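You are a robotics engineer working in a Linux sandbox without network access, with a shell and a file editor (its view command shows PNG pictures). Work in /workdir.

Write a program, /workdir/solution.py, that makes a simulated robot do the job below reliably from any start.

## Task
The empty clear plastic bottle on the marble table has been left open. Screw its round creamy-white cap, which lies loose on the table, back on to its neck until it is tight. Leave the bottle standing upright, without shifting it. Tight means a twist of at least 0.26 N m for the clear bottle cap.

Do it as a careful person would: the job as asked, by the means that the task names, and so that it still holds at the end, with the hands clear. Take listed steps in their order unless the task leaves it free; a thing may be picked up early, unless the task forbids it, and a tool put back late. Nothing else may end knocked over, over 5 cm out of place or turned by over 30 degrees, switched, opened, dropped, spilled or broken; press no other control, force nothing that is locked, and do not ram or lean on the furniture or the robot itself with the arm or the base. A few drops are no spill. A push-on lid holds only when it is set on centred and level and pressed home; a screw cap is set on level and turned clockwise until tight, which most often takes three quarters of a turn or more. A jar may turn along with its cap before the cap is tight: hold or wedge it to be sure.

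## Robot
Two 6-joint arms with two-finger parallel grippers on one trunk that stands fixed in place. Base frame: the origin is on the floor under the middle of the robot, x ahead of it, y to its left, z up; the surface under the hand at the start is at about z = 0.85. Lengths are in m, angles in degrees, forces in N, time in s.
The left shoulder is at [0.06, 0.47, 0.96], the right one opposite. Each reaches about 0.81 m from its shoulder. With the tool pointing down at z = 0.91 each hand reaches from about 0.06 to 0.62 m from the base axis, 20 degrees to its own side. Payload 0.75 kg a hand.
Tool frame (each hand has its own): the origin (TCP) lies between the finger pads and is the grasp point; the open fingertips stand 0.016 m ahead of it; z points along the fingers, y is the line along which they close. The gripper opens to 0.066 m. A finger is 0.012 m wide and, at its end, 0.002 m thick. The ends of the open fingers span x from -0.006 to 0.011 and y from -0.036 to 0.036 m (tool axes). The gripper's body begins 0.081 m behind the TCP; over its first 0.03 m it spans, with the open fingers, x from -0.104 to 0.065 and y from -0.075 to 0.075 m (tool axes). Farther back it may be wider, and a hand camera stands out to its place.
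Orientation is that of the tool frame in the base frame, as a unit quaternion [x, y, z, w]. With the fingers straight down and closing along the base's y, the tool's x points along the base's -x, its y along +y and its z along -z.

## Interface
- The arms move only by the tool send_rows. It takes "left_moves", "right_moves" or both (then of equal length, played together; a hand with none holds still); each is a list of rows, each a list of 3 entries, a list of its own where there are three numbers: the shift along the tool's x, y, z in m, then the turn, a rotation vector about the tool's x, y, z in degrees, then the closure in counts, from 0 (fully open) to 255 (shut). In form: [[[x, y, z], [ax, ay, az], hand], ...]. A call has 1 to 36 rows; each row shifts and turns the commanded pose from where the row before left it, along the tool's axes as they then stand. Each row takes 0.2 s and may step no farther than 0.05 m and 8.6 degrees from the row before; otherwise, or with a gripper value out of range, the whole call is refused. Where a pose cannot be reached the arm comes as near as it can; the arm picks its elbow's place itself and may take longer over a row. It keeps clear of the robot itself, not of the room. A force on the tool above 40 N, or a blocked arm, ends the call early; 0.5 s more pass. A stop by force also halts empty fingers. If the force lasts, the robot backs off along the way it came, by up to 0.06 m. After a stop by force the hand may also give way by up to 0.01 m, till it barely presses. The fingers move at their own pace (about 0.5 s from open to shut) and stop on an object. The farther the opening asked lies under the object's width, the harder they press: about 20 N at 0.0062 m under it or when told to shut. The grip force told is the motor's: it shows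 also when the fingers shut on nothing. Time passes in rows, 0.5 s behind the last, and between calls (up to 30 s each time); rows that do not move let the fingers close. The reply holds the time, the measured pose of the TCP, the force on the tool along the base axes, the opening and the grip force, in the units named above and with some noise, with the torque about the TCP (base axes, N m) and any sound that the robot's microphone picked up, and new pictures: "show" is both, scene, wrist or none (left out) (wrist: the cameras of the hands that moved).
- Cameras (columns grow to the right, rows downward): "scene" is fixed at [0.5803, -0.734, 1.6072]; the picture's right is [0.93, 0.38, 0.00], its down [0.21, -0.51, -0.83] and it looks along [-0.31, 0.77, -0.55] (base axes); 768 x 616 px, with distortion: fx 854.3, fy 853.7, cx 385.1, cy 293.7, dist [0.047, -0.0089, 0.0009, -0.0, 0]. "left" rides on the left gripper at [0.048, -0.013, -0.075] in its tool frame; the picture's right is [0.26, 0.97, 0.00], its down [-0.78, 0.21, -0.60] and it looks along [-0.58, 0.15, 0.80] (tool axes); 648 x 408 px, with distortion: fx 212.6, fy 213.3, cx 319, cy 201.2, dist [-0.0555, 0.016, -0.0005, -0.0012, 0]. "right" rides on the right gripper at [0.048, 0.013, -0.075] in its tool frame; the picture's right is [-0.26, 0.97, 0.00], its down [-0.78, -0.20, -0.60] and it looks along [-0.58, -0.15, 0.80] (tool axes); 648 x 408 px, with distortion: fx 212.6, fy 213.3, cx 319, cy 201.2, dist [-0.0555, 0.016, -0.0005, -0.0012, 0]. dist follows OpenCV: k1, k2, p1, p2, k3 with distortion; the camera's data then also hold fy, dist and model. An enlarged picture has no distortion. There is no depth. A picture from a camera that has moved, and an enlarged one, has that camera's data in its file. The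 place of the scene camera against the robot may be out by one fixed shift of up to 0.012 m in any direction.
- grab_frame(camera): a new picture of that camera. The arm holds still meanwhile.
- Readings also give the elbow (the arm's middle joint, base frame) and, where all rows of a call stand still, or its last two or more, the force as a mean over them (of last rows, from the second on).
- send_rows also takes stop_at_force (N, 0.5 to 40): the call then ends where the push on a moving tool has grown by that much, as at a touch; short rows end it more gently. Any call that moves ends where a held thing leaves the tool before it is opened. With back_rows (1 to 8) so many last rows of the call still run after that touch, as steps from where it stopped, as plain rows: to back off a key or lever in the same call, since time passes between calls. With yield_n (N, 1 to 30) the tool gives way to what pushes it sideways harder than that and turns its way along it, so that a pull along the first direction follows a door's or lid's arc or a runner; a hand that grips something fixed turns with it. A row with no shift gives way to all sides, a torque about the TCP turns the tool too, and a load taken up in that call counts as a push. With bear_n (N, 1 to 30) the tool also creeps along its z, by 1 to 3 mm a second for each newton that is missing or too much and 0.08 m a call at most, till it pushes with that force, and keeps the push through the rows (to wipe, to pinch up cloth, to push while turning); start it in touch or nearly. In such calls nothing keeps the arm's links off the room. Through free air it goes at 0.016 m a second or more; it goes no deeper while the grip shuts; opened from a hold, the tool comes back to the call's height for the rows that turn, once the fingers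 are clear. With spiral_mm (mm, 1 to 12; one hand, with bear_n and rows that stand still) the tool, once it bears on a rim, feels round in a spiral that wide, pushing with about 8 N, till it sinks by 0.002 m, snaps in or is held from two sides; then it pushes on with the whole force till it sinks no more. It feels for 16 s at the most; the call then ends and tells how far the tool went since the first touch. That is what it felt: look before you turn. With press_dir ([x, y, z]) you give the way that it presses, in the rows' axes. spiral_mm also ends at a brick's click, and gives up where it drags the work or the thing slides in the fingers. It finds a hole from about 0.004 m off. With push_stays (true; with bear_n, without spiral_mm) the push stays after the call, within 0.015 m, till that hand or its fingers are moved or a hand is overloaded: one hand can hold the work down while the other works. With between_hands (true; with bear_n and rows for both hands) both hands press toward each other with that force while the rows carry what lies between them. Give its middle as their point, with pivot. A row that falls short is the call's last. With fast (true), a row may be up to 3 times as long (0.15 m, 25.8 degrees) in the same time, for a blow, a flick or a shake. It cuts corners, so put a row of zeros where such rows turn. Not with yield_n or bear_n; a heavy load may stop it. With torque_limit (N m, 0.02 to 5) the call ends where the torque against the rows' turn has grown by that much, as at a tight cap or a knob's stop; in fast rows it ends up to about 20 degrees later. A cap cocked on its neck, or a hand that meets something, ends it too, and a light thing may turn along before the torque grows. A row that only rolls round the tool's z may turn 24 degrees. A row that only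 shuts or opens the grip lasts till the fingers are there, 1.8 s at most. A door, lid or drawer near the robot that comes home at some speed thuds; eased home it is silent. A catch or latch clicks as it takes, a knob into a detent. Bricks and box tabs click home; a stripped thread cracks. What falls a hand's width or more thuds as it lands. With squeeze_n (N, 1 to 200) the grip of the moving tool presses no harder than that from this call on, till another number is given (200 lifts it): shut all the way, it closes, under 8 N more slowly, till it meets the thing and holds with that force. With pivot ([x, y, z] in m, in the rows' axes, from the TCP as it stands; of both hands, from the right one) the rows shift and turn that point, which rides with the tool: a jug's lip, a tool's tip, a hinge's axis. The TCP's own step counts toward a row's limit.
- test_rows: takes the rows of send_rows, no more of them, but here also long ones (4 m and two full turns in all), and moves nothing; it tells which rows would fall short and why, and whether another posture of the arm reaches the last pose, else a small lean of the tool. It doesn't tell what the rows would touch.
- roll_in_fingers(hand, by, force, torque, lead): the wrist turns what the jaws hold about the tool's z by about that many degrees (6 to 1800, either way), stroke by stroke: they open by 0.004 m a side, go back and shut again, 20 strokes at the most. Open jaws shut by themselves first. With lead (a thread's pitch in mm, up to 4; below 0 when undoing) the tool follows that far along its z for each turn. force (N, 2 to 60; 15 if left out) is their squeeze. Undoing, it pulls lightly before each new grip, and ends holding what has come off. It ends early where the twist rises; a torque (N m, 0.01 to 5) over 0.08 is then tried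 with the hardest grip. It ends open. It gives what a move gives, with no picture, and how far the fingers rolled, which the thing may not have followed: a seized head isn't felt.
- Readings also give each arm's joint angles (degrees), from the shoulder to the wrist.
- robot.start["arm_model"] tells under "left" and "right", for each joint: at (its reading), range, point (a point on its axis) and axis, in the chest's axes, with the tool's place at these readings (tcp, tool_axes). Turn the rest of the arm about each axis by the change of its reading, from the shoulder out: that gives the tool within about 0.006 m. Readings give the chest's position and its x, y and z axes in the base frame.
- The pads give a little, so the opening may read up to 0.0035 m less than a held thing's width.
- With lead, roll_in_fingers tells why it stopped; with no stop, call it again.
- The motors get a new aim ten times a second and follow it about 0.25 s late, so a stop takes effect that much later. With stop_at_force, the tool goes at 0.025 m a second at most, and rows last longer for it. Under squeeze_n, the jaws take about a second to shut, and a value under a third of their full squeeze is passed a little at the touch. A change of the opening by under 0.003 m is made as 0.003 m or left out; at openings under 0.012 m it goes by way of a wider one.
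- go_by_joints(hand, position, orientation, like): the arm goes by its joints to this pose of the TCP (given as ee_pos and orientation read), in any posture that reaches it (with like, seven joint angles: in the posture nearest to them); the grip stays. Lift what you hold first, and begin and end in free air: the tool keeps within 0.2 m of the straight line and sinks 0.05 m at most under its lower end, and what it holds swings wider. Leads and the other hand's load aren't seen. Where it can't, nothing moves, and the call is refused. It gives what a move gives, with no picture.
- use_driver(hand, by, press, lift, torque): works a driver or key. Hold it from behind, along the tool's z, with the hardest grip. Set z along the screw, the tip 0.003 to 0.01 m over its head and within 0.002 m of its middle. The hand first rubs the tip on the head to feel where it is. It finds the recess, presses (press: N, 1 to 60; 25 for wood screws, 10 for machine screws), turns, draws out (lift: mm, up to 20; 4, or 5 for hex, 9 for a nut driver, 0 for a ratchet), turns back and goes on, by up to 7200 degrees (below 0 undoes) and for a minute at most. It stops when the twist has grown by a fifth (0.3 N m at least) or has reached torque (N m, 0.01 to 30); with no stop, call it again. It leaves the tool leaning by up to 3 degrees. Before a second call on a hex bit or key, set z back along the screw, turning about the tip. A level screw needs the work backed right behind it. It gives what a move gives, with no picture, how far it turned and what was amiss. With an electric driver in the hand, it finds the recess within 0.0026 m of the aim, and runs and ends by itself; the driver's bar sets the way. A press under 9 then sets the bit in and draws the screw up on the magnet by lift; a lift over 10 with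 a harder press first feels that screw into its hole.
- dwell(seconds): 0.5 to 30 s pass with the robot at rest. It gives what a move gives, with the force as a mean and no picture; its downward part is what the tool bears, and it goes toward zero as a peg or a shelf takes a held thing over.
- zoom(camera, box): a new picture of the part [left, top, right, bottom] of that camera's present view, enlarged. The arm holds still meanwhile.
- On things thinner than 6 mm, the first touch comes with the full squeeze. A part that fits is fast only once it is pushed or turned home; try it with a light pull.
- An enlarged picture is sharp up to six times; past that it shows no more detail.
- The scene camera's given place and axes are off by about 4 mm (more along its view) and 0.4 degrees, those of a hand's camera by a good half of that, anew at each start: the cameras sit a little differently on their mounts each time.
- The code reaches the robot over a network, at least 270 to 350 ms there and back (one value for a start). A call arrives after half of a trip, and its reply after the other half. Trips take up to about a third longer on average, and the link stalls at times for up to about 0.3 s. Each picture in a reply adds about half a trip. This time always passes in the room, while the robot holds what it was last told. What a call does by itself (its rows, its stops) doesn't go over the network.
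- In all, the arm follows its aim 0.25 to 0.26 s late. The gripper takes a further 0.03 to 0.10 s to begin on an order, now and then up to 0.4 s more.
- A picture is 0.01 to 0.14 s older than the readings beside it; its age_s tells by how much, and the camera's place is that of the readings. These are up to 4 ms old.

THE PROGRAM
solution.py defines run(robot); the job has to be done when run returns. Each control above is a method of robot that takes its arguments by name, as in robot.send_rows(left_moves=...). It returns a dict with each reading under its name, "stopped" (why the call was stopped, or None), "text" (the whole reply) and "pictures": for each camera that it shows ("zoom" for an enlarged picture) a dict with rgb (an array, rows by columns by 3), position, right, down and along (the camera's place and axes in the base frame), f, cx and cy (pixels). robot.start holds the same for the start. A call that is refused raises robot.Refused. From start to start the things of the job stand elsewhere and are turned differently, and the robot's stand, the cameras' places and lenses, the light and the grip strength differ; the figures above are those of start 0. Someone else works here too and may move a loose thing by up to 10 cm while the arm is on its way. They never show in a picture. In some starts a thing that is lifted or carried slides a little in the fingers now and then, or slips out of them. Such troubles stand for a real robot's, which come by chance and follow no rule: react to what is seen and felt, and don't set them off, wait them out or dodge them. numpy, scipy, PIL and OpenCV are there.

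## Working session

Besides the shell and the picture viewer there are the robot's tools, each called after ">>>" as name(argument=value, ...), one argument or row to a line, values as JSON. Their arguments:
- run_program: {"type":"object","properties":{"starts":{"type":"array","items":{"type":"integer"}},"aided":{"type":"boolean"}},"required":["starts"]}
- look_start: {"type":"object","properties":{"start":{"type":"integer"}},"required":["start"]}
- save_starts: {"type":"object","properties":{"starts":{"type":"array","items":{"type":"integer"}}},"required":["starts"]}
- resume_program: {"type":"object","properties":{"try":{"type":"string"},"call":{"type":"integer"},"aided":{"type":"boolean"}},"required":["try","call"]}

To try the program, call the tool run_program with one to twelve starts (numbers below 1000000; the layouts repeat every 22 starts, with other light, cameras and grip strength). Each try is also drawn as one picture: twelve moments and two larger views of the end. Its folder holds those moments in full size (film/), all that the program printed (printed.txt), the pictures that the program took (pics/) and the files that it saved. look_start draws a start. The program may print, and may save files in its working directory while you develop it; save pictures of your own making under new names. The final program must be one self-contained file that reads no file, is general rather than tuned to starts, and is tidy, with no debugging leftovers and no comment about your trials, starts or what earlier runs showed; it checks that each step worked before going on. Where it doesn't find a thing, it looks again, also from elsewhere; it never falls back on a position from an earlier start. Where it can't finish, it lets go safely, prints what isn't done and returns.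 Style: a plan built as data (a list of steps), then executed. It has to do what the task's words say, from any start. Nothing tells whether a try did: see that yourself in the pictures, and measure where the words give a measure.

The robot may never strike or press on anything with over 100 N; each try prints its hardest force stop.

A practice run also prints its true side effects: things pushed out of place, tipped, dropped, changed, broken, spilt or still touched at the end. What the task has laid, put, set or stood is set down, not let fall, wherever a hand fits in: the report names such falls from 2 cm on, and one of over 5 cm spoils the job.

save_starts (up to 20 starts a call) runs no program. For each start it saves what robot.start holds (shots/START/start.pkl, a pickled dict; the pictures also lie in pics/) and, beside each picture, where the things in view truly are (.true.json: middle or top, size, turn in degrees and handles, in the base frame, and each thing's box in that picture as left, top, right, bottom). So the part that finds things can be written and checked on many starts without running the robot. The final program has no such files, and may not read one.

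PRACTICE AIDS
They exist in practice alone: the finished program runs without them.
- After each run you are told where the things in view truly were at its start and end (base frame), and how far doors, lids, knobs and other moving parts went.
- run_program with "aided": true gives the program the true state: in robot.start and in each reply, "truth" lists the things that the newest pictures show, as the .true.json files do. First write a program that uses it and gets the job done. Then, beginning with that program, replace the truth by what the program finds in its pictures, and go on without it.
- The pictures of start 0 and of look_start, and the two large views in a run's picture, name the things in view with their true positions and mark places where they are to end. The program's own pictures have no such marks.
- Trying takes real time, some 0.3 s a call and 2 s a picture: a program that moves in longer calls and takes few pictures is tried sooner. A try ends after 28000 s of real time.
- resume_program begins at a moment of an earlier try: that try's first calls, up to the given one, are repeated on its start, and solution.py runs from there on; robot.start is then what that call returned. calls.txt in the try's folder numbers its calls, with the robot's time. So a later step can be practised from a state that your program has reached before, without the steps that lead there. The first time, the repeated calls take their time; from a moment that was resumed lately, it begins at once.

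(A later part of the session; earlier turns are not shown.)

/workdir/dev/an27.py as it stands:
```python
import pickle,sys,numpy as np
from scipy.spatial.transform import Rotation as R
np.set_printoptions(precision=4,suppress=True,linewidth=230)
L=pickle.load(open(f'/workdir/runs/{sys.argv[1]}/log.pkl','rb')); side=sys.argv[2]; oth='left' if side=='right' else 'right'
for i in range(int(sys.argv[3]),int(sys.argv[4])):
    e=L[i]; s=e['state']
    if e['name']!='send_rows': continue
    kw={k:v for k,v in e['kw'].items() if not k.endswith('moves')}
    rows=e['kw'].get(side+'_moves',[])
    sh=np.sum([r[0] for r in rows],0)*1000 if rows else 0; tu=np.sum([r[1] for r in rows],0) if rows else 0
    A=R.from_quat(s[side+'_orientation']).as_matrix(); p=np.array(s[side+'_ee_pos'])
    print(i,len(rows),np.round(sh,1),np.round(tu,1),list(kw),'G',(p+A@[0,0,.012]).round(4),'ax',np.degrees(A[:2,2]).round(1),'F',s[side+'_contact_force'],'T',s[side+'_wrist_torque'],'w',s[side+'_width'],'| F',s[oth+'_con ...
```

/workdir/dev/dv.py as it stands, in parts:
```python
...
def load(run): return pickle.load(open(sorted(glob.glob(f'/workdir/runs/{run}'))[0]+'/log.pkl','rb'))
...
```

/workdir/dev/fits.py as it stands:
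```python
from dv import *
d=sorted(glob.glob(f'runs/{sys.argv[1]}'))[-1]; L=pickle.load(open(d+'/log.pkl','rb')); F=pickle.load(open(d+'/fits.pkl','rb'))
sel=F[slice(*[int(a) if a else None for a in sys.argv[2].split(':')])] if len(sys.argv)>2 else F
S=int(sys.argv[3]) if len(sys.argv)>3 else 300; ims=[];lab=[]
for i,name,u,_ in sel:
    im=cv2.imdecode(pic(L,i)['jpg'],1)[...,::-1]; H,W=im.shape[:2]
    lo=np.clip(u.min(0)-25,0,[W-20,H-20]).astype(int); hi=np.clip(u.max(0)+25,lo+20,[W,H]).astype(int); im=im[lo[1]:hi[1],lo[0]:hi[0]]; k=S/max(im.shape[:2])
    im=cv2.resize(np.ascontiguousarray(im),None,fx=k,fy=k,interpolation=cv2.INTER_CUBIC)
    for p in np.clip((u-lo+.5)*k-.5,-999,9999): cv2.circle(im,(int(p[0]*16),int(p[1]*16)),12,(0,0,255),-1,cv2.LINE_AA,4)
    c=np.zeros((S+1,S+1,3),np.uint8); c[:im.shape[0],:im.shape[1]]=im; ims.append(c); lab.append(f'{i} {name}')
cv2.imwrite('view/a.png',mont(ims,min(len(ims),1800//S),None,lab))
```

```bash
cd /workdir; cat src/p1.py src/p2.py
```

```text
"""Screw the loose cap on to the clear bottle.

One hand holds the bottle by its shoulder; the other fetches the cap, sets it on the neck and
turns it tight.  Both things are found by fitting their edges in the pictures.  The bottle, seen
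from above, also shows how each hand truly stands, which the motors' readings do not.
Lengths are in m and angles in degrees, unless a name or a comment says otherwise.
"""
from collections import Counter
from contextlib import suppress
from dataclasses import dataclass, replace
from functools import cached_property
from itertools import product
from typing import Callable

import cv2
import numpy as np
from scipy.spatial import cKDTree
from scipy.spatial.transform import Rotation

UP, FLAT = np.array([0.0, 0.0, 1.0]), np.array([1.0, 1.0, 0.0])
TABLE = 0.85

# Heights over the bottle's foot, and the cap's size.
HOLD_HEIGHT, CAP_SEAT, MOUTH = 0.085, 0.103, 0.112
CAP_HEIGHT, CAP_WIDTH = 0.016, 0.0425
CAP_MIDDLE = CAP_HEIGHT / 2

# Openings of the fingers.
OPEN, AJAR, SHUT = 0.066, 0.057, 0.0


class Failed(Exception):
    """A step did not work out. `resume` names the step to go on from, if not the usual one."""

    def __init__(self, reason, resume=None):
        super().__init__(reason)
        self.resume = resume


# ---------------------------------------------------------------- geometry

def unit(v):
    return v / np.linalg.norm(v, axis=-1, keepdims=True)


def length(v):
    return float(np.linalg.norm(v))


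def turn(vector):
    """Rotation matrix of a rotation vector."""
    return Rotation.from_rotvec(vector, degrees=True).as_matrix()


def turn_vector(matrix):
    return Rotation.from_matrix(matrix).as_rotvec(degrees=True)


def upright(axis):
    """The smallest rotation that makes an axis vertical."""
    return Rotation.align_vectors([UP], [axis])[0].as_matrix()


def tilt_of(axis):
    return float(np.degrees(np.arccos(np.clip(axis[2], -1, 1))))


def bearing(v):
    return float(np.degrees(np.arctan2(v[1], v[0])))


def direction(heading):
    return turn(heading * UP)[:, 0]


def wrap(angle):
    return (angle + 180) % 360 - 180


def hand_axes(heading, lean=0.0, roll=0.0):
    """Fingers down, then tipped forward along the heading by lean, then rolled clockwise."""
    return turn(heading * UP) @ turn([0, 180 - lean, 0]) @ turn(roll * UP)


def box_points(low, high):
    """Points that fill a box given in mm."""
    sides = [np.linspace(a, b, int(np.ceil((b - a) / 14)) + 1) for a, b in zip(low, high)]
    return np.stack(np.meshgrid(*sides), -1).reshape(-1, 3) / 1000


def gap(tree, points):
    """The least distance from some points to those of a k-d tree, up to 0.1 m."""
    return min(float(tree.query(points, distance_upper_bound=0.1)[0].min()), 0.1)


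# ---------------------------------------------------------------- shapes
# A shape is a table of edge points: position, tangent, and a sign that tells which side of the
# edge is the brighter one (0: either).  A round thing's own x axis points at the camera.

def ring(height, radius, count, first=0, last=360, sign=0):
    """Edge points on a level circle, given in mm."""
    angle = np.radians(first + (np.arange(count) + 0.5) / count * (last - first))
    c, s, one = np.cos(angle), np.sin(angle), np.ones(count)
    return np.c_[radius * c / 1000, radius * s / 1000, height * one / 1000, -s, c, 0 * one, sign * one]


def outline(corners, eye, count, sign=0, cut=None):
    """Edge points on the outline of a convex body, without the edges between `cut` corners."""
    rays = corners - eye
    along = unit(rays.mean(0))
    across = unit(np.cross(along, np.eye(3)[np.argmin(np.abs(along))]))
    flat = np.c_[rays @ across, rays @ np.cross(along, across)] / (rays @ along)[:, None]
    a = cv2.convexHull((flat * 1000).astype(np.float32), returnPoints=False)[:, 0]
    b = np.roll(a, -1)
    if cut is not None:
        keep = ~(cut[a] & cut[b])
        a, b = a[keep], b[keep]
    arc = np.r_[0, np.cumsum(np.linalg.norm(flat[b] - flat[a], axis=1))]
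    at = (np.arange(count) + 0.5) / count * arc[-1]
    k = np.searchsorted(arc, at) - 1
    step = corners[b[k]] - corners[a[k]]
    share = (at - arc[k]) / (arc[k + 1] - arc[k])
    return np.c_[corners[a[k]] + step * share[:, None], unit(step), np.full(count, sign)]


BOTTLE_PROFILE = [(0, 33), (1.5, 36.3), (5, 37), (58, 37), (62.5, 36), (66, 34), (89, 19)]
BOTTLE_BODY = np.vstack([ring(h, r, 120)[:, :3] for h, r in BOTTLE_PROFILE])
CAP_BODY = np.vstack([ring(h, r, 120)[:, :3] for h, r in [(0, 21.8), (1, 21.5), (15, 21.4), (16, 20.4)]])
BOTTLE_SKIN = np.vstack([ring(h, np.interp(h, [60, 88], [37, 22]), 24)[:, :3] for h in range(0, 113, 8)])
PALM = np.vstack([box_points(*box) for box in [
    ((-22, -75, -104), (22, 75, -78)),    # rail
    ((-32, -33, -230), (32, 33, -78)),    # motor and wrist
    ((32, -22, -95), (66, 22, -70)),      # camera
    ((-108, -24, -135), (-32, 24, -81)),  # mount on the other side
]])


def finger_points(opening, side, depths):
    """Points on a finger's cross-sections so many mm behind its tip, in the tool frame."""
    return np.array([[x, side * (opening * 500 + 0.1 * taper + thick), 16 - depth]
                     for depth, taper in zip(depths, np.minimum(depths, 55))
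                     for x in (-1 - 0.27 * taper, 4, 9 + 0.22 * taper) for thick in (0, 1.3 + 0.36 * taper)]) / 1000


def hand_body(opening):
    return np.vstack([PALM] + [finger_points(opening, side, range(0, 95, 9)) for side in (1, -1)])


OPEN_HAND, SHUT_HAND = hand_body(OPEN), hand_body(SHUT)


def bottle_edges(eye):
    """Outline, collar, the ring in the base, and the far rim of the mouth."""
    return np.vstack([outline(BOTTLE_BODY, eye, 64), ring(91, 21, 28, -85, 85), ring(95.7, 21, 36),
                      ring(96, 18.5, 20, -80, 80), ring(3, 24.25, 40), ring(112.3, 18.55, 14, 105, 255)])


def bottle_outline_shows(picture, fit):
    """Whether the bottle's body is there as well: its rings alone also fit the cap."""
    frame = facing(fit.foot, fit.axis, picture.eye)
    edges = outline(BOTTLE_BODY, frame @ (picture.eye - fit.foot), 64)
    return picture.support(edges, fit.foot[None], frame, 0.5)[0] > 0.2


def neck_edges(eye):
    """What a cap over the mouth leaves in view of the bottle: above all, the near side of its collar."""
    return np.vstack([outline(BOTTLE_BODY, eye, 40), ring(91, 21, 36, -90, 90), ring(95.5, 21, 20, -80, 80),
                      ring(96, 18.5, 24, -80, 80), ring(3, 24.25, 32)])


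def cap_edges(eye):
    """The bright top or the bright rim round the hollow and, as far as the side shows, its ribs and far end."""
    above = eye[2] - CAP_MIDDLE
    if above > 0:
        parts, far_end = [ring(15.6, 21.2, 48, sign=1)], (0, 21.8)
    else:
        parts, far_end = [ring(0, 21.6, 20, sign=-0.4), ring(0, 20.1, 28, sign=0.4)], (15, 21.4)
    count = int(16 * min(1.0, 2 * (eye[0] - 0.022) / max(abs(above), 1e-3)))
    if count > 4:
        ribs = ring(7, 21.8, count, -50, 50)
        ribs[:, 3:6] = UP
        parts += [ribs, ring(*far_end, count, -65, 65)]
    return np.vstack(parts)


def cap_shading_fits(picture, fit):
    """Whether the end that the camera faces is dark within its rim just when it should be the hollow one."""
    hollow = (picture.eye - fit.at(CAP_MIDDLE)) @ fit.axis < 0
    rim, within = (picture.brightness(fit.points(ring(0 if hollow else 16, r, 40)[:, :3])) for r in (20.8, 17.5))
    return (rim - within > 0.2) == hollow


def near_cap_edges(eye):
    """Outline and the edges of the end that shows, for close views in which the hand shades the cap."""
    parts = [outline(CAP_BODY, eye, 96)]
    if eye[2] < CAP_MIDDLE:
        parts += [ring(0, 21.6, 24, -60, 60, sign=-0.6), ring(0, 20.2, 64, sign=0.6)]
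    elif eye[0] > 0.03:
        parts.append(ring(15.5, 21.0, 24, -60, 60))
    return np.vstack(parts)


def finger_edges(eye, opening):
    """Outline of the two dark wedges that are a hand's fingertips, in the tool frame."""
    fingers = [finger_points(opening, side, (0, 35)) for side in (1, -1)]
    return np.vstack([outline(corners, eye, 60, sign=0.4, cut=corners[:, 2] < 0) for corners in fingers])


@dataclass(frozen=True)
class Thing:
    name: str
    edges: Callable
    key: float           # height of its clearest edges
    middle: float        # height of its middle
    size: float          # radius of a ball that holds it
    sure: float          # edge score from which a fit counts
    lies: tuple = (UP,)  # the ways its axis may point when it rests on the table
    plausible: Callable = lambda picture, fit: True


BOTTLE = Thing('bottle', bottle_edges, key=0.09, middle=0.058, size=0.055, sure=0.36, plausible=bottle_outline_shows)
NEAR_BOTTLE = replace(BOTTLE, sure=0.22)
NECK = Thing('bottle', neck_edges, key=0.09, middle=0.07, size=0.045, sure=0.13)
CAP = Thing('cap', cap_edges, key=CAP_HEIGHT, middle=CAP_MIDDLE, size=0.026, sure=0.56,
            lies=(UP, -UP), plausible=cap_shading_fits)
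NEAR_CAP = Thing('cap', near_cap_edges, key=CAP_HEIGHT, middle=CAP_MIDDLE, size=0.026, sure=0.38)


# ---------------------------------------------------------------- fitting shapes to pictures

TILE = 0.09  # over so wide a patch a shape looks much the same


class Picture:
    """A picture with its camera, and the directions of its edges."""

    def __init__(self, data, eye, axes, contrast=0.001):
        self.data, self.eye, self.axes, self.contrast = data, eye, axes, contrast
        self.grey = np.log(data['rgb'].astype(np.float32).mean(2) + 25)
        self.fields, self.mask = {}, np.ones_like(self.grey)

    def pixel(self, points):
        d = self.data
        p = ((np.asarray(points) - self.eye) @ self.axes.T).astype(np.float32)
        depth = np.maximum(p[..., 2], 1e-3)
        a, b = p[..., 0] / depth, p[..., 1] / depth
        if 'dist' in d:
            k1, k2, p1, p2, _ = (float(k) for k in d['dist'])
            r = np.minimum(a * a + b * b, 4)
            k = 1 + r * (k1 + k2 * r)
            a, b = a * k + 2 * p1 * a * b + p2 * (r + 2 * a * a), b * k + p1 * (r + 2 * b * b) + 2 * p2 * a * b
        return np.stack([a * d['f'] + d['cx'], b * d.get('fy', d['f']) + d['cy']], -1).astype(np.float32)

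    def shows(self, points):
        pixels = self.pixel(points)
        return ((pixels > 0) & (pixels < self.grey.shape[::-1])).all(-1)

    def brightness(self, points):
        return float(np.median(cv2.remap(self.grey, self.pixel(points)[None], None, cv2.INTER_LINEAR)))

    def scale(self, point):
        """Pixels per metre at a point."""
        return self.data['f'] / max((point - self.eye) @ self.axes[2], 0.02)

    def hide(self, points):
        """Leave out the edges of a convex thing that stands in the way."""
        hull = cv2.convexHull(self.pixel(points)).round().astype(np.int32)
        cv2.fillConvexPoly(self.mask, hull, 0)
        cv2.polylines(self.mask, [hull], True, 0, 9)

    def field(self, spread):
        """Edge directions without and with their sign; a faint edge counts nearly like a strong one."""
        spread = round(spread * 2) / 2
        if not self.fields:
            smooth = cv2.GaussianBlur(self.grey, (0, 0), 1.0)
            gx, gy = cv2.Sobel(smooth, cv2.CV_32F, 1, 0), cv2.Sobel(smooth, cv2.CV_32F, 0, 1)
            size = np.hypot(gx, gy) + 1e-9
            weight = self.mask / (size + 2 * np.median(size) + self.contrast)
            layers = [(gx * gx - gy * gy) / size, 2 * gx * gy / size, gx, gy]
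            self.fields[0] = (np.dstack(layers) * weight[..., None]).astype(np.float32)
        if spread not in self.fields:
            self.fields[spread] = cv2.GaussianBlur(self.fields[0], (0, 0), spread)
        return self.fields[spread]

    def support(self, edges, origins, frames, spread):
        """For each of some like poses of a shape: how well the picture's edges follow it, up to 1."""
        pixels = self.pixel(origins[:, None] + edges[:, :3] @ frames)
        seen = cv2.remap(self.field(spread), pixels, None, cv2.INTER_LINEAR)
        mid = len(origins) // 2
        ahead = (edges[:, :3] + 3e-4 * edges[:, 3:6]) @ (frames if frames.ndim == 2 else frames[mid])
        tx, ty = unit(self.pixel(origins[mid] + ahead) - pixels[mid] + 1e-6).T
        sign, either = edges[:, 6], 1 - np.abs(edges[:, 6])
        wanted = np.c_[either * (ty * ty - tx * tx), either * -2 * tx * ty, sign * ty, -sign * tx]
        return seen.reshape(len(origins), -1) @ wanted.ravel().astype(np.float32) / len(edges)


@dataclass
class Fit:
    foot: np.ndarray
    axis: np.ndarray = None
    score: float = 0.0

    def at(self, height):
        return self.foot + height * self.axis

    def points(self, body):
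        return self.foot + body @ upright(self.axis)

    def upended(self):
        return self.axis[2] < 0

    def settled(self):
        """This pose of the cap with its axis set straight up or down."""
        axis = -UP if self.upended() else UP
        return Fit(self.at(CAP_MIDDLE) - CAP_MIDDLE * axis, axis)

    def ground(self):
        """The point under the cap's middle, level with its lowest one."""
        return self.at(CAP_MIDDLE) - (CAP_MIDDLE * abs(self.axis[2]) + CAP_WIDTH / 2 * length(self.axis[:2])) * UP


def resting(place, axis):
    """The pose of a thing that rests on a place; only the cap's axis may point elsewhere than up."""
    return Fit(place - Fit(np.zeros(3), axis).ground(), axis)


def best_first(fits):
    return sorted(fits, key=lambda fit: -fit.score)


def facing(foot, axis, eye):
    """Axes, as rows, of a round thing whose x points at the camera."""
    x = eye - foot
    x = unit(x - (x * axis).sum(-1, keepdims=True) * axis)
    return np.stack([x, np.cross(axis, x), np.broadcast_to(axis, x.shape)], -2)


def climb(score, start, spread, seed=0, count=240, rounds=9):
    """Maximise a score by the cross-entropy method."""
    random = np.random.default_rng(seed)
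    mean, root = np.array(start, float), np.diag(spread)
    for _ in range(rounds):
        tries = mean + random.standard_normal((count, len(mean))) @ root.T
        tries[count // 2] = mean
        best = tries[np.argsort(-score(tries))[:count // 8]]
        mean = best.mean(0)
        root = np.linalg.cholesky(0.7 * np.cov(best.T) + 0.3 * root @ root.T + 1e-16 * np.eye(len(mean)))
    return mean, float(score(mean[None])[0])


def refine(picture, thing, fit, doubt, blur, seed=0):
    """Improve a pose. `doubt` is how far it may be off across the view, along it, and in tilt."""
    frame = facing(fit.foot, fit.axis, picture.eye)
    edges = thing.edges(frame @ (picture.eye - fit.foot))
    centre = fit.at(thing.key)
    ray = unit(centre - picture.eye)
    shifts = np.array([frame[1], np.cross(ray, frame[1]), ray])

    def pose(x):
        axis = unit(fit.axis + x[..., 3:] @ frame[:2])
        return centre + x[..., :3] @ shifts - thing.key * axis, axis

    def score(x):
        feet, axes = pose(x)
        return picture.support(edges, feet, facing(feet, axes, picture.eye), blur)

    across, along, tilt = doubt
    best, value = climb(score, np.zeros(5), [across, across, along, np.radians(tilt), np.radians(tilt)], seed)
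    return Fit(*pose(best), value)


def fit_near(picture, thing, guess, doubt, tries=4):
    """The best pose near a guess, coarse to fine."""
    blur = max(1.0, 0.0007 * picture.scale(guess.foot))
    fine = (0.0007, min(doubt[1], 0.002), min(doubt[2], 1.0))
    coarse = [refine(picture, thing, guess, doubt, blur, seed) for seed in range(tries)]
    return best_first(refine(picture, thing, fit, fine, 0.5) for fit in coarse)[0]


def matches(picture, thing, pose):
    """The three poses that look most like the thing, among those shifted from a pose across its axis."""
    cells = np.arange(-TILE / 2, TILE / 2, 0.003)
    feet = pose.points(np.stack(np.meshgrid(cells, cells, [0]), -1).reshape(-1, 3))
    if picture.shows(feet[::29]).any():
        frame = facing(pose.foot, pose.axis, picture.eye)
        edges = thing.edges(frame @ (picture.eye - pose.foot))
        values = picture.support(edges, feet, frame, 0.0015 * picture.scale(pose.foot))
        for _ in range(3):
            best = np.argmax(values)
            yield Fit(feet[best], pose.axis, values[best])
            values[np.linalg.norm(feet - feet[best], axis=1) < 0.015] = -1


def likely_poses(picture, thing, centre, reach, most):
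    """The poses on the table round a centre that look most like the thing: so many for each way that it may lie."""
    count = int(np.ceil(reach / TILE - 0.5))
    places = [centre + [TILE * i, TILE * j, 0] for i, j in product(range(-count, count + 1), repeat=2)]
    return [fit for axis in thing.lies
            for fit in best_first(f for place in places for f in matches(picture, thing, resting(place, axis)))[:most]]


def fit_fingers(pictures, position, axes, opening, doubt):
    """The pose of a hand whose fingertips the pictures show, and how well each picture bears it out."""
    shapes = [finger_edges(axes.T @ (picture.eye - position), opening) for picture in pictures]

    def supports(x, blur):
        frames = np.swapaxes(turn(x[:, 3:]) @ axes, 1, 2)
        return np.array([p.support(s, position + x[:, :3], frames, blur) for p, s in zip(pictures, shapes)])

    def scorer(blur):
        return lambda x: supports(x, blur).mean(0) - 2e-4 * (x[:, 3:] ** 2).sum(1)

    fits = []
    for seed in range(8):
        x, _ = climb(scorer(10), np.zeros(6), [doubt] * 3 + [1] * 3, seed, count=500)
        x, _ = climb(scorer(3), x, [0.001] * 3 + [1.5] * 3, seed)
        fits.append(climb(scorer(1), x, [0.0004] * 3 + [0.7] * 3, seed))
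    x, _ = max(fits, key=lambda fit: fit[1])
    return position + x[:3], turn(x[3:]) @ axes, supports(x[None], 1)[:, 0]


class TableMap:
    """The parts of the table that have been seen bare: it is white, and the things on it are darker or coloured."""

    def __init__(self):
        xs, ys = np.arange(0.1, 0.8, 0.01), np.arange(-0.6, 0.6, 0.01)
        self.cells = np.stack(np.meshgrid(xs, ys, [TABLE]), -1).reshape(-1, 3)
        self.bare = np.zeros(len(self.cells), bool)

    def add(self, picture):
        rays = self.cells - picture.eye
        seen = picture.shows(self.cells) & (np.hypot(*rays[:, :2].T) < -1.4 * rays[:, 2])
        if seen.any():
            columns, rows = picture.pixel(self.cells[seen]).astype(int).T
            white = cv2.medianBlur(np.ascontiguousarray(picture.data['rgb'].min(2)), 5)[rows, columns]
            self.bare[seen] |= white > 0.6 * np.percentile(white, 90)

    def clutter(self, cap):
        """A k-d tree of the (x, y) that may be taken up by something other than the cap."""
        others = np.linalg.norm(self.cells - cap.ground(), axis=1) > 0.045
        return cKDTree(self.cells[~self.bare & others, :2])
```

```bash
cd /workdir; python - <<'P'
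import pickle
F=pickle.load(open('runs/077_start162/fits.pkl','rb'))
print([(k,f[0]) for k,f in enumerate(F)][-26:])
P
python dev/fits.py 077_start162 -19:-7 290; python dev/an27.py 077_start162 right 110 150;  python dev/an27.py 077_start163 right 64 76
```

```text
[(22, 90), (23, 95), (24, 97), (25, 102), (26, 104), (27, 112), (28, 114), (29, 118), (30, 120), (31, 123), (32, 125), (33, 129), (34, 131), (35, 134), (36, 135), (37, 137), (38, 142), (39, 144), (40, 149), (41, 151), (42, 156), (43, 158), (44, 163), (45, 165), (46, 170), (47, 172)]
110 0 0 0 ['squeeze_n'] G [ 0.3145 -0.0208  0.9968] ax [11.2 15. ] F [-1.9, -2.0, 1.7] T [-0.11, -0.05, 0.0] w 0.0428 | F [-6.0, 11.6, 14.6] -0.03
115 4 [13.6 -3.  17.9] [-1.1 -2.2  0.4] [] G [ 0.3144 -0.0261  0.9602] ax [10.7 16. ] F [8.8, 18.7, 1.4] T [-0.39, 0.09, -0.03] w 0.0428 | F [-4.0, 9.0, 14.3] -0.02
116 2 [-5.6  0.9 -9. ] [ 0.  -1.   0.3] [] G [ 0.3144 -0.0262  0.9655] ax [10.7 16.6] F [1.4, 3.5, -7.8] T [0.28, -0.24, 0.06] w 0.0428 | F [-3.8, 7.4, 13.9] 0.02
121 19 [12.8 -0.3 25.2] [ 0.4  2.2 -0.4] [] G [ 0.3157 -0.0255  0.9638] ax [11.3 17. ] F [6.5, 9.9, 12.8] T [-0.3, 0.42, 0.03] w 0.0428 | F [-1.8, 4.6, 13.5] -0.08
126 2 [ -4.1   1.4 -11.8] [ 0.  -1.1  0. ] [] G [ 0.3152 -0.0268  0.9637] ax [11.4 16.8] F [3.9, 4.6, -1.0] T [0.45, -0.03, -0.07] w 0.0428 | F [-2.3, 4.0, 13.2] 0.09
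127 2 [-4.6  2.1 -3. ] [-0.2 -1.  -0.5] [] G [ 0.3134 -0.0264  0.9639] ax [11.1 16.9] F [0.0, 0.5, -2.5] T [-0.37, 0.1, -0.05] w 0.0428 | F [-1.8, 3.9, 13.5] -0.06
132 10 [0. 0. 0.] [0. 0. 0.] ['bear_n', 'press_dir', 'spiral_mm'] G [ 0.3149 -0.0226  0.9563] ax [11.9 18.6] F [1.9, 5.5, 4.5] T [-0.44, 0.15, -0.06] w 0.0428 | F [0.6, 0.4, 0.8] -0.1
138 1 [-1.7  0.  -3.3] [ 0.  -0.5  0. ] ['squeeze_n'] G [ 0.3155 -0.0229  0.9565] ax [12.1 18.6] F [4.4, 5.8, 1.7] T [-0.37, 0.08, 0.02] w 0.0569 | F [0.4, -1.3, -0.8] 0.0
139 3 [-11.    0.6 -23.2] [-0.1 -1.2 -0.1] [] G [ 0.3136 -0.0233  0.9703] ax [11.9 18.6] F [1.1, 0.5, -8.0] T [0.35, -0.05, -0.02] w 0.0569 | F [0.1, 1.7, 0.6] -0.11
140 5 [ 2.3 -0.8 -7.6] [ 2.5 25.4  4.9] [] G [ 0.3104 -0.03    0.9978] ax [ 2.1 -1.7] F [-11.7, -22.2, -8.0] T [0.35, -0.07, 0.05] w 0.0569 | F [-0.1, 1.2, 1.2] -0.07
145 1 [ 1.3 -0.2 -5. ] [-0.2 -0.5 -0. ] ['squeeze_n'] G [ 0.3098 -0.0303  1.0026] ax [ 2.  -1.9] F [-10.3, -22.2, -9.1] T [0.37, -0.08, 0.06] w 0.0569 | F [1.0, 0.4, 0.8] -0.04
146 2 [-1.1  0.4 -7.7] [ 0.2  0.9 -0. ] [] G [ 0.3102 -0.0297  1.0107] ax [ 1.9 -2.2] F [-12.4, -23.0, -9.6] T [0.37, -0.07, 0.01] w 0.0569 | F [-0.2, 1.2, 0.8] -0.05
147 2 [ 4.4 -1.5  8.3] [-0.3 -0.7  0.1] [] G [ 0.3096 -0.031   0.9891] ax [ 1.6 -2.9] F [11.5, 21.8, 6.1] T [-0.36, 0.08, 0.0] w 0.0569 | F [0.6, 1.5, 0.8] -0.04
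64 2 [-19.   -3.   23.8] [ 0.2 -2.9  0.2] [] G [0.4479 0.0269 1.009 ] ax [15.8 19.3] F [-15.6, -20.6, -6.5] T [-0.31, 0.31, 0.05] w 0.0659 | F [3.4, -4.2, -1.3] 0.04
65 7 [ 26.4  -0.2 106.3] [ 0.1  0.2 -0.1] [] G [0.4666 0.0462 0.9054] ax [16.2 19.6] F [-3.2, -3.2, 3.8] T [-0.27, 0.33, -0.01] w 0.0659 | F [1.3, -4.2, 0.0] 0.06
68 3 [-4.   5.7 22.7] [ 0.  -0.9 -0.3] [] G [0.4723 0.0568 0.8834] ax [16.4 19.5] F [-16.8, -23.4, -0.4] T [-0.13, 0.22, 0.04] w 0.0659 | F [2.5, -3.7, -0.9] 0.05
71 5 [ 3.5  3.  25.1] [-0.2  0.  -0.3] [] G [0.4756 0.0639 0.8593] ax [16.3 19.8] F [-17.8, -23.9, 0.5] T [-0.18, 0.04, 0.03] w 0.0659 | F [1.9, -3.6, -1.1] 0.06
72 8 [0. 0. 0.] [0. 0. 0.] ['bear_n', 'press_dir'] G [0.4775 0.0664 0.8582] ax [16.8 20.5] F [5.6, 7.1, 9.9] T [-0.23, -0.05, -0.26] w 0.0659 | F [3.0, -2.7, -0.7] 0.02
73 1 [0. 0. 0.] [0. 0. 0.] ['squeeze_n'] G [0.4799 0.0645 0.858 ] ax [17.2 20.1] F [-0.3, -3.5, 5.5] T [-0.2, 0.14, 0.01] w 0.0424 | F [2.2, -2.6, 0.6] 0.06
74 3 [-13.8  -0.8 -35. ] [-0.1 -0.6  0.2] [] G [0.4712 0.0585 0.858 ] ax [15.3 18.4] F [2.5, 2.5, -7.5] T [0.13, -0.22, 0.07] w 0.0424 | F [3.2, -1.9, -0.2] 0.02
75 10 [ -21.7    0.5 -166.6] [ 0.   0.2 -0. ] [] G [0.4391 0.021  1.0198] ax [15.3 18.3] F [1.3, 1.9, -8.6] T [0.3, -0.28, 0.0] w 0.0424 | F [2.0, -2.8, 1.3] 0.03
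```

View /workdir/view/a.png

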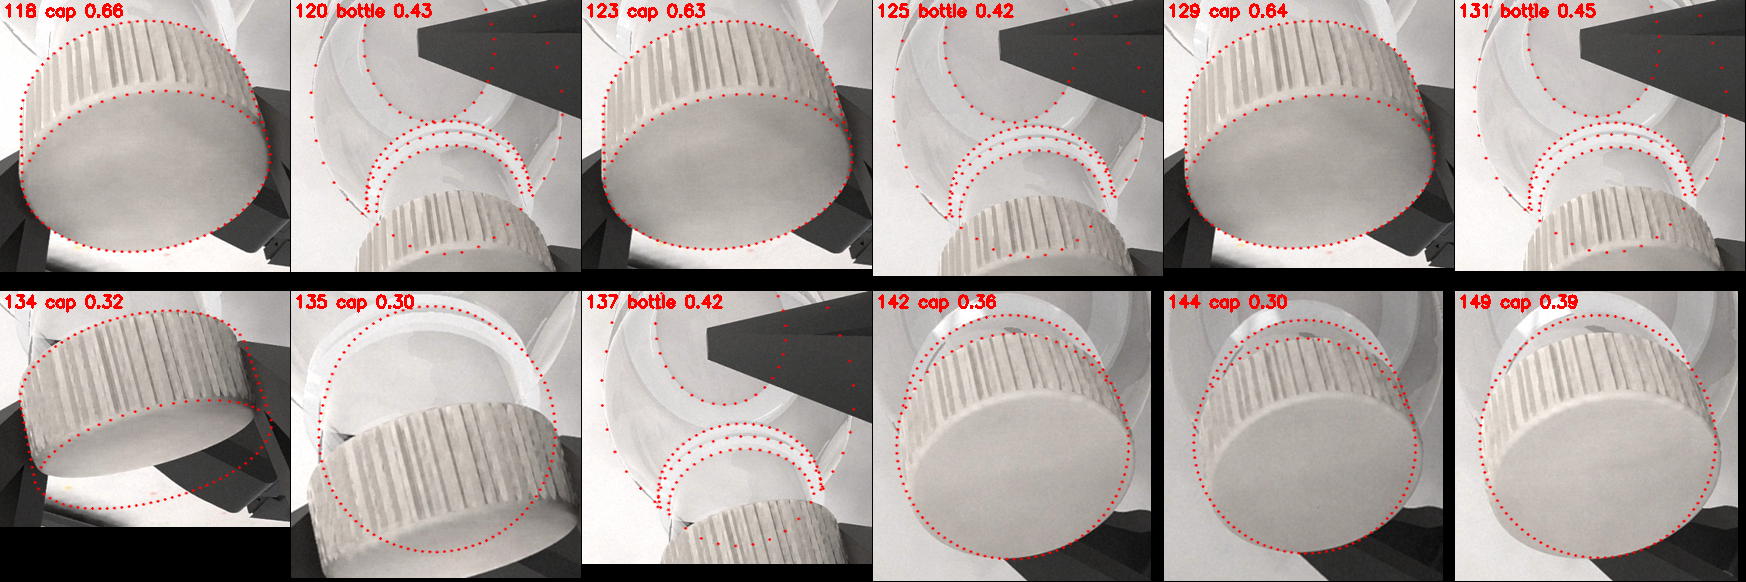

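```bash
cd /workdir; cat dev/an35.py; for d in runs/06[45]_start* runs/077_start*; do echo -n "${d#runs/}: "; sed -n '/== set the cap/,/released/p' $d/log.txt | grep -E 'miss|down$|recentre|spiral$|pulled|FAILED' | sed -E 's/^\[[0-9]+\] (T )?//; s/miss //; s/ +/ /g; s/ piv /p/' | tr '\n' '|' | cut -c1-260; echo; done
```

```text
import glob,re,sys,numpy as np,pickle
for d in sorted(glob.glob('runs/0*')):
    if not (sys.argv[1]<=d[5:8]<=sys.argv[2]): continue
    try: T=open(d+'/log.txt').read().split('\n')
    except: continue
    o=[];side=None;cap=None
    for l in T:
        if ' fit cap ' in l:
            side=l.split()[3]; m=re.findall(r'\[([^\]]*)\]',l); cap=np.array(m[1].split(),float)
        if ' carried ' in l: car=np.array(re.findall(r'\[([^\]]*)\]',l)[1].split(),float)
        if 'T miss' in l:
            m=np.array(l.split('miss [')[1].split(']')[0].split(),float); piv=int(l.split('piv')[1].split()[0])
            sh=np.array([.06,.47 if side=='left' else -.47]); u=cap[:2]-sh; u/=np.linalg.norm(u); v=np.array([-u[1],u[0]])
            o.append(f'({m[:2]@u:.1f},{m[:2]@v:.1f},{m[2]:.0f}|{-piv})')
        if l.endswith('] down'): o=o[:-1] if 0 else o; o.append('v')
        if l.endswith('] spiral'): o.append('@')
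        if l.endswith('] recentre'): o.append('c')
        if 'T released' in l: break
    # keep only the last hover view before each v
    out=[x for i,x in enumerate(o) if x in 'v@c' or (i+1<len(o) and o[i+1] in 'v@c') or (i>0 and o[i-1] in 'v@c') or (i>1 and o[i-2]=='v')]
    if out: print(d[5:].replace('start',''),f'z{car[2]*1000:.0f}',''.join(out), 'OOR' if any('out of reach' in l for l in T) else '')
064_start132: [0.9 0.2 4.7]p-2 |down|[ 1. -0.8 -3.6]p-3 |[ 0.6 -0.4 -10.1]p-1 |

064_start133: [-4.2 -0.7 3.1]p-10 |[-0.2 -0.6 2.4]p-11 |down|[-1. -0.6 -1.7]p-11 |spiral|[ 0. 0.3 -6.5]p-14 |

064_start134: [-1.1 1.3 3.7]p-32 |[0.2 0.3 3.5]p-33 |down|[-1.6 -2.2 -3.1]p-33 |[-1.8 -1.5 -4.4]p-34 |[2.5 2.1 2. ]p-33 |[ 0. -2.5 5.2]p-34 |[-0.6 -1.6 4.2]p-34 |[-1. -0.5 3.9]p-34 |down|[ 0.8 -1.4 -1.3]p-34 |spiral|[-1.5 -1.2 -5.6]p-38 |[1.2 1.6 1.2]p-35 |[-0.3 -1.2 6.5]p-

064_start135: [-0.2 -0.7 3.4]p-22 |down|[ 0.5 -1. -4.2]p-22 |[ 0.5 0.2 -9.2]p-23 |

064_start136: [ 0.3 -0.8 4.5]p-5 |down|[-0.7 -0.6 -1.6]p-5 |spiral|[ 0.1 0. -7.4]p-6 |

064_start137: [-0.7 -0.5 4.3]p-10 |down|[ 0. -0.6 -0.3]p-12 |spiral|[-0.1 -0.1 -7.2]p-13 |

064_start138: [-0.3 -0. 4.2]p-22 |down|[-0.4 0.6 -3.1]p-22 |[ 0.2 -0.3 -8.7]p-23 |

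064_start139: [-1.1 0.7 3.4]p-17 |[-0.2 0.6 3.6]p-17 |down|[-0.8 0. -3.3]p-17 |[ 0.6 0.5 -9.5]p-17 |

064_start140: [-0.9 0.9 5. ]p-14 |[-0.2 -0.7 3.1]p-14 |down|[ 0.7 0. -5.3]p-14 |[ 0.3 -0.6 -9.8]p-15 |

064_start141: [-0.1 0.5 3.8]p-30 |down|[ 0.9 -1.2 -4.6]p-30 |[ 0.3 0.4 -9.2]p-32 |

064_start142: [-0.9 0.2 3.7]p-14 |down|[-0.9 1. -1.3]p-14 |spiral|[-0. 0.4 -6.7]p-17 |

065_start143: [-0.1 -0.1 4.8]p-8 |down|[ 0.6 -0. -6.5]p-7 |[ 0.3 -0.1 -6.3]p-7 |

065_start144: [1.1 0.3 4.5]p-7 |down|[ 0.1 0.1 -3.2]p-7 |[ 0.5 -0.4 -9.5]p-8 |

065_start145: [-0.9 -1.6 3.6]p-22 |[ 0.3 -0.8 4.2]p-21 |down|[ 0.8 -2.3 1. ]p-22 |spiral|[ 1.6 -3.7 -5.2]p-41 |[ 0.7 -2.9 3.5]p-40 |[-0.6 -0.8 4.6]p-41 |down|[-0.8 -2. 1.7]p-41 |spiral|[ 0.2 -1.4 -5.5]p-53 |[ -2. -11.5 5.3]p-54 |[-0. -2.9 3.8]p-55 |[-0.7 0.5 5.2]p-55 |down|

065_start146: [-0. -0.2 3.5]p-29 |down|[-1.1 -0.8 -4.6]p-30 |[ 0.1 0.3 -8.9]p-31 |

065_start147: [-1.2 -0. 6.3]p-20 |down|[-0.5 -0.7 -0.4]p-20 |spiral|[-0.7 -0.6 -5.5]p-24 |[ 1.1 2.3 -1.2]p-21 |[1.2 0.4 5.1]p-21 |[-1.1 -0.5 6.3]p-21 |[ 1.5 0.9 -0.5]p-21 |down|[ 0.9 1.4 -2.6]p-21 |spiral|[-0.5 0.1 -6.5]p-28 |

065_start148: [-0. 0.1 5. ]p-16 |down|[ 0.5 -0.4 -1.3]p-17 |spiral|[ 0.6 0.2 -9.7]p-20 |

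065_start149: [-0.1 0. 4. ]p-15 |down|[ 0.5 -0.3 -4.7]p-15 |[ 0.5 0.2 -9.4]p-16 |

065_start150: [ 0.4 -2. 4.8]p-30 |[-0.4 -0.5 4. ]p-31 |down|[-0.3 -0.8 -3.3]p-31 |[-0.2 0.1 -8.8]p-32 |

065_start151: [-0.3 0.3 4.3]p-14 |down|[ 1. 0.6 -1.5]p-15 |spiral|[-0. -0.5 -8.1]p-19 |

065_start152: [ 0.2 -0.6 2.2]p-16 |down|[-0.1 -0.1 -7.1]p-16 |[ 0.6 -0.5 -8.1]p-17 |

065_start153: [0.1 0.6 1.1]p-18 |down|[ 0.3 1. -4.1]p-17 |[ 0.5 0.2 -9.3]p-21 |

077_start154: [0.9 0.4 1.1]p-4 |down|[ 0.7 0. -6.7]p-4 |[ 0.5 -0.2 -8.1]p-5 |

077_start155: [-2.1 1.4 3.4]p-10 |[-0.1 0.6 3.2]p-10 |down|[-0.2 0.3 -3.3]p-10 |[ 0.5 0.6 -9.6]p-13 |

077_start156: [-2.4 0.1 5.6]p-32 |[1. 1.8 2.7]p-31 |[-0.6 -1.3 4.7]p-32 |[-1.1 -1.9 8.6]p-32 |down|[-1.4 -1.3 -5. ]p-33 |[-0.7 -0.8 -6.1]p-33 |

077_start157: [ 0.2 -0.3 4.6]p-16 |down|[ 2.2 -1. 0.4]p-16 |recentre|[-0.5 -0.5 -0.5]p-16 |spiral|[ 0.4 0. -7.1]p-19 |

077_start158: [0.9 0.2 6.5]p-5 |down|[ 0.2 -0.1 -8.2]p-5 |[-0.3 -0. -7.1]p-8 |

077_start159: [ 0.5 -0. 3.9]p-10 |down|[ 0.4 0.3 -0.1]p-10 |spiral|[ 0.3 0.2 -9.4]p-13 |

077_start160: 
077_start161: [-0.4 -0.7 5. ]p-16 |down|[ 1.1 0.1 -3.8]p-16 |[-0. 0.3 -9.2]p-18 |

077_start162: [0.8 0.2 3.5]p-20 |down|[1.7 0.1 2.8]p-22 |recentre|[-0.1 0.7 1.3]p-22 |spiral|[ 1.2 3.8 -6.7]p-22 |

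077_start163: [0.2 0.9 3.7]p-31 |down|[-1.4 -0.6 -4.8]p-31 |[ 0.9 0.9 -10.1]p-33 |

077_start164: [-0.3 -0.4 3.9]p-16 |down|[ 0.5 1. -4.3]p-16 |[-0.3 -0.2 -6.4]p-19 |
```

```bash
cd /workdir; python dev/an35.py 041 077 | cut -c1-170; grep -h 'went since' runs/0[4-7]*/log.txt | wc -l
```

```text
047_20 z5 (0.3,-0.6,4|23)v(-0.5,-0.5,-6|23)(-0.0,0.1,-9|25) 
047_21 z11 (-1.7,-0.9,2|16)v(1.3,1.3,-3|15)@(0.2,-1.5,-4|19)(-0.7,0.2,4|19)v(1.1,-1.1,-5|19)(2.0,-1.1,-6|19)(0.6,-0.5,4|19)v(1.6,-1.1,-6|21)(0.4,-0.7,-4|21)(0.2,0.6,6|22)
048_16 z9 (-0.5,0.2,2|14)v(0.2,1.6,2|15)@(0.5,-0.2,-10|15) 
048_21 z10 (-0.4,0.6,3|16)v(0.4,-1.2,-4|16)(-0.1,0.3,-8|18) 
048_3 z5 (-0.4,-0.8,4|14)v(-0.5,-0.1,-3|13)(0.8,-0.4,-10|15) OOR
048_5 z5 (0.6,0.0,3|7)v(3.2,0.1,0|8)@(2.4,-0.1,-7|18) 
048_6 z6 (0.6,-0.2,3|13)v(3.0,0.3,0|15)@(2.8,-0.1,-5|27)(0.6,-0.4,4|27)v(-1.1,-0.3,-3|27)@(-0.7,-0.3,-6|32) 
052_10 z2 (1.1,0.3,4|10)v(-0.3,-0.1,-2|11)@(-0.8,0.2,-7|14) 
052_20 z6 (-0.6,-0.4,4|19)v(0.8,-1.1,-4|19)(-0.2,-0.1,-8|21) 
052_3 z9 (-0.5,-0.2,5|10)v(1.4,-0.9,-0|10)@(1.1,-0.1,-10|10) 
052_6 z6 (-0.9,-0.0,5|14)v(0.7,-0.0,-2|16)@(0.1,-0.0,-8|17) 
055_20 z8 (-0.6,0.1,7|23)v(-0.8,-0.2,-5|23)(0.1,0.3,-9|25) 
055_21 z12 (-0.1,-0.0,6|15)v(1.5,-0.2,-4|16)(0.3,0.1,-8|18) 
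055_3 z8 (-0.5,-0.6,5|13)v(-0.7,0.0,-1|13)@(0.6,-0.1,-9|16) 
055_6 z10 (-0.6,0.8,6|9)v(0.4,-1.0,-3|9)@(-0.3,-0.3,-7|12) 
056_16 z9 (-0.1,0.4,3|27)v(-1.3,-0.9,-1|27)@(-0.1,-0.1,-9|30) OOR
056_21 z11 (-0.5,0.2,4|15)v(1.2,0.0,-4|15)(0.4,-0.1,-9|18) 
056_6 z9 (0.0,0.3,5|13)v(0.5,-1.5,-6|13)(0.4,-0.1,-8|15) 
057_111 z5 (-0.0,-0.1,5|4)v(1.1,0.2,-4|4)(0.7,-0.6,-10|6) 
057_116 z7 (0.2,0.2,4|24)v(-0.4,0.1,-7|23)(-0.9,0.2,-7|25) 
057_117 z11 (0.2,-0.3,3|19)v(0.7,0.4,-2|19)@(1.2,-0.2,-10|21) 
057_118 z8 (0.3,-0.9,4|21)v(4.0,-0.9,1|27)(4.3,-0.6,-2|28)(-0.4,0.2,4|25)v(-1.2,-0.8,-6|25)(0.2,0.0,-9|29) 
057_119 z3 (-0.2,0.6,3|29)v(0.0,-0.4,-6|29)(0.7,-0.4,-10|30) 
057_120 z8 (0.7,-0.7,3|27)v(-1.2,-0.0,-6|27)(0.0,0.2,-8|28) 
059_121 z7 (0.1,-0.1,7|6)v(-1.9,1.1,2|6)@(-0.3,-0.1,-6|9) 
059_122 z3 (-0.0,-0.4,3|8)v(-0.9,-0.6,-6|9)(0.5,0.1,-9|9) OOR
059_128 z4 (0.5,-0.4,3|30)v(-0.2,-1.6,-5|31)(-0.1,-0.1,-8|32) 
059_130 z0 (-0.2,0.2,5|18)v(-0.2,-0.1,2|18)@(0.6,0.0,-10|19) 
060_130 z2 (-0.6,0.2,3|31)v(0.2,-0.0,-9|31)(0.1,0.0,-8|31) 
062_121 z7 (-0.1,0.7,4|6)v(-0.5,0.1,-1|7)@(0.4,-0.5,-7|8) 
062_122 z4 (-0.1,-1.0,4|8)v(-1.8,-0.7,-5|8)(0.2,-0.0,-8|11) 
062_127 z9 (0.1,-0.1,4|14)v(-0.5,-0.5,-6|14)(0.4,-0.2,-9|16) 
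062_128 z7 (-0.3,0.4,4|27)v(1.4,-2.5,1|27)@(0.6,-0.0,-9|30) 
062_130 z1 (-1.0,-0.4,5|12)v(-1.1,-0.5,-6|13)(0.5,0.4,-9|12) 
063_121 z8 (-1.1,0.2,5|15)v(0.0,-0.6,-1|16)@(0.4,-0.1,-8|18) 
063_130 z4 (0.2,0.3,2|13)v(0.3,-0.7,-3|13)@(0.2,-0.6,-8|16) 
063_16 z7 (-0.7,0.1,5|12)v(-0.6,-0.8,-6|12)(-0.5,-0.2,-6|14) 
063_6 z8 (1.0,0.1,4|13)v(-0.9,-0.0,-4|14)(0.1,0.2,-8|16) 
064_132 z8 (0.3,0.9,5|2)v(1.2,0.5,-4|3)(0.6,0.3,-10|1) 
064_133 z10 (-0.6,-0.1,2|11)v(-1.0,0.7,-2|11)@(0.3,0.1,-6|14) 
064_134 z5 (0.4,0.0,4|33)v(-2.7,-0.1,-3|33)(-2.3,0.5,-4|34)(-1.0,0.5,4|34)v(-0.6,-1.5,-1|34)@(-1.9,0.5,-6|38)(1.0,-0.3,4|35)v(2.2,-0.8,3|35)@(-0.1,-0.1,-7|39) 
064_135 z11 (-0.6,-0.4,3|22)v(-0.3,-1.1,-4|22)(0.5,-0.2,-9|23) 
064_136 z4 (0.8,-0.3,4|5)v(0.0,-0.9,-2|5)@(0.1,0.1,-7|6) 
064_137 z4 (-0.8,0.3,4|10)v(-0.5,-0.4,-0|12)@(-0.1,0.0,-7|13) 
064_138 z5 (-0.2,-0.2,4|22)v(-0.7,0.1,-3|22)(0.4,-0.0,-9|23) 
064_139 z1 (0.4,0.5,4|17)v(-0.5,0.6,-3|17)(0.8,-0.2,-10|17) 
064_140 z8 (0.6,-0.4,3|14)v(0.3,0.6,-5|14)(0.7,0.1,-10|15) 
064_141 z4 (0.3,0.4,4|30)v(-0.4,-1.4,-5|30)(0.5,0.0,-9|32) 
064_142 z7 (-0.7,-0.6,4|14)v(-1.3,-0.1,-1|14)@(-0.3,0.2,-7|17) 
065_143 z9 (-0.1,0.0,5|8)v(0.4,-0.5,-6|7)(0.1,-0.3,-6|7) 
065_144 z8 (0.2,1.1,4|7)v(-0.0,0.1,-3|7)(0.6,0.3,-10|8) 
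065_145 z3 (0.8,-0.2,4|21)v(2.4,-0.5,1|22)@(4.0,-0.6,-5|41)(0.4,-0.9,5|41)v(1.3,-1.7,2|41)@(1.3,-0.6,-6|53)(-0.8,-0.3,5|55)v(3.0,-0.0,2|55)@(0.6,0.8,-8|58) OOR
065_146 z2 (-0.2,-0.1,4|29)v(-1.3,0.5,-5|30)(0.3,0.1,-9|31) 
065_147 z2 (-0.6,1.0,6|20)v(-0.9,0.1,-0|20)@(-0.9,0.3,-6|24)(1.5,-0.8,-0|21)v(1.7,-0.1,-3|21)@(-0.2,0.5,-6|28) 
065_148 z7 (0.1,0.1,5|16)v(0.1,-0.6,-1|17)@(0.6,-0.3,-10|20) 
065_149 z9 (-0.1,0.1,4|15)v(0.1,-0.6,-5|15)(0.5,-0.2,-9|16) 
065_150 z9 (-0.6,-0.0,4|31)v(-0.8,-0.3,-3|31)(-0.1,0.2,-9|32) 
065_151 z13 (-0.4,-0.1,4|14)v(-0.0,1.2,-2|15)@(0.4,-0.2,-8|19) 
065_152 z6 (0.6,-0.2,2|16)v(0.0,-0.1,-7|16)(0.8,0.2,-8|17) 
065_153 z10 (0.5,0.4,1|18)v(0.9,0.6,-4|17)(0.5,-0.2,-9|21) 
066_145 z3 (-0.1,-0.0,4|23)v(-0.2,-0.8,-4|22)(0.4,0.0,-9|23) 
068_145 z1 (0.3,0.4,5|22)v(5.2,-0.3,1|22)c(0.7,-1.0,1|25)@(0.1,0.0,-9|29) 
069_145 z2 (0.1,-0.9,4|23)v(4.2,-1.9,0|21)c(-0.1,-0.3,1|26)@(1.4,0.2,-10|26) 
070_147 z2 (0.3,-0.3,2|20)v(1.7,-1.2,3|20)c(0.7,-0.6,3|20)@(0.1,-0.0,-7|24) 
071_134 z5 (0.5,0.4,5|32)v(3.7,0.4,3|32)c(-0.0,-0.3,0|33)@(-1.3,0.1,-5|36) 
072_145 z2 (-0.1,-0.8,5|23)v(-0.2,0.0,6|23)@(0.2,0.1,6|23) 
073_147 z12 (-0.7,0.4,2|20)v(0.8,0.0,-8|22)(0.6,-0.1,-7|22) 
074_134 z4 (-0.4,0.9,3|33)v(5.9,4.2,12|52)c(5.1,4.5,13|52)c(-0.3,1.4,4|31)(-0.3,-1.0,3|31)v(-0.8,-0.1,-4|31)(-1.1,0.1,-6|33) OOR
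075_134 z5 (-0.0,-0.1,4|33)v 
076_134 z5 (-0.0,-0.1,4|31)v(-0.8,0.1,-3|31)@(-0.9,-0.0,-6|35) 
077_154 z8 (0.1,1.0,1|4)v(0.3,0.6,-7|4)(0.4,0.3,-8|5) 
077_155 z6 (0.4,0.4,3|10)v(0.1,0.3,-3|10)(0.8,-0.1,-10|13) 
077_156 z7 (-2.2,-0.4,9|32)v(-1.9,0.2,-5|33)(-1.1,0.0,-6|33) 
077_157 z8 (-0.1,-0.3,5|16)v(0.7,-2.3,0|16)c(-0.7,0.1,-0|16)@(0.3,-0.3,-7|19) 
077_158 z8 (0.4,0.8,6|5)v(0.2,0.1,-8|5)(-0.2,-0.2,-7|8) 
077_159 z11 (0.3,-0.4,4|10)v(0.5,-0.1,-0|10)@(0.3,-0.1,-9|13) 
077_161 z4 (-0.8,-0.3,5|16)v(0.9,-0.7,-4|16)(0.2,0.2,-9|18) 
077_162 z6 (0.6,-0.6,4|20)v(0.9,-1.4,3|22)c(0.6,0.4,1|22)@(3.9,0.8,-7|22) 
077_163 z10 (0.9,0.3,4|31)v(-1.2,0.9,-5|31)(1.2,-0.4,-10|33) 
077_164 z11 (0.1,-0.5,4|16)v(-0.5,1.0,-4|16)(-0.0,-0.4,-6|19) 
40
```

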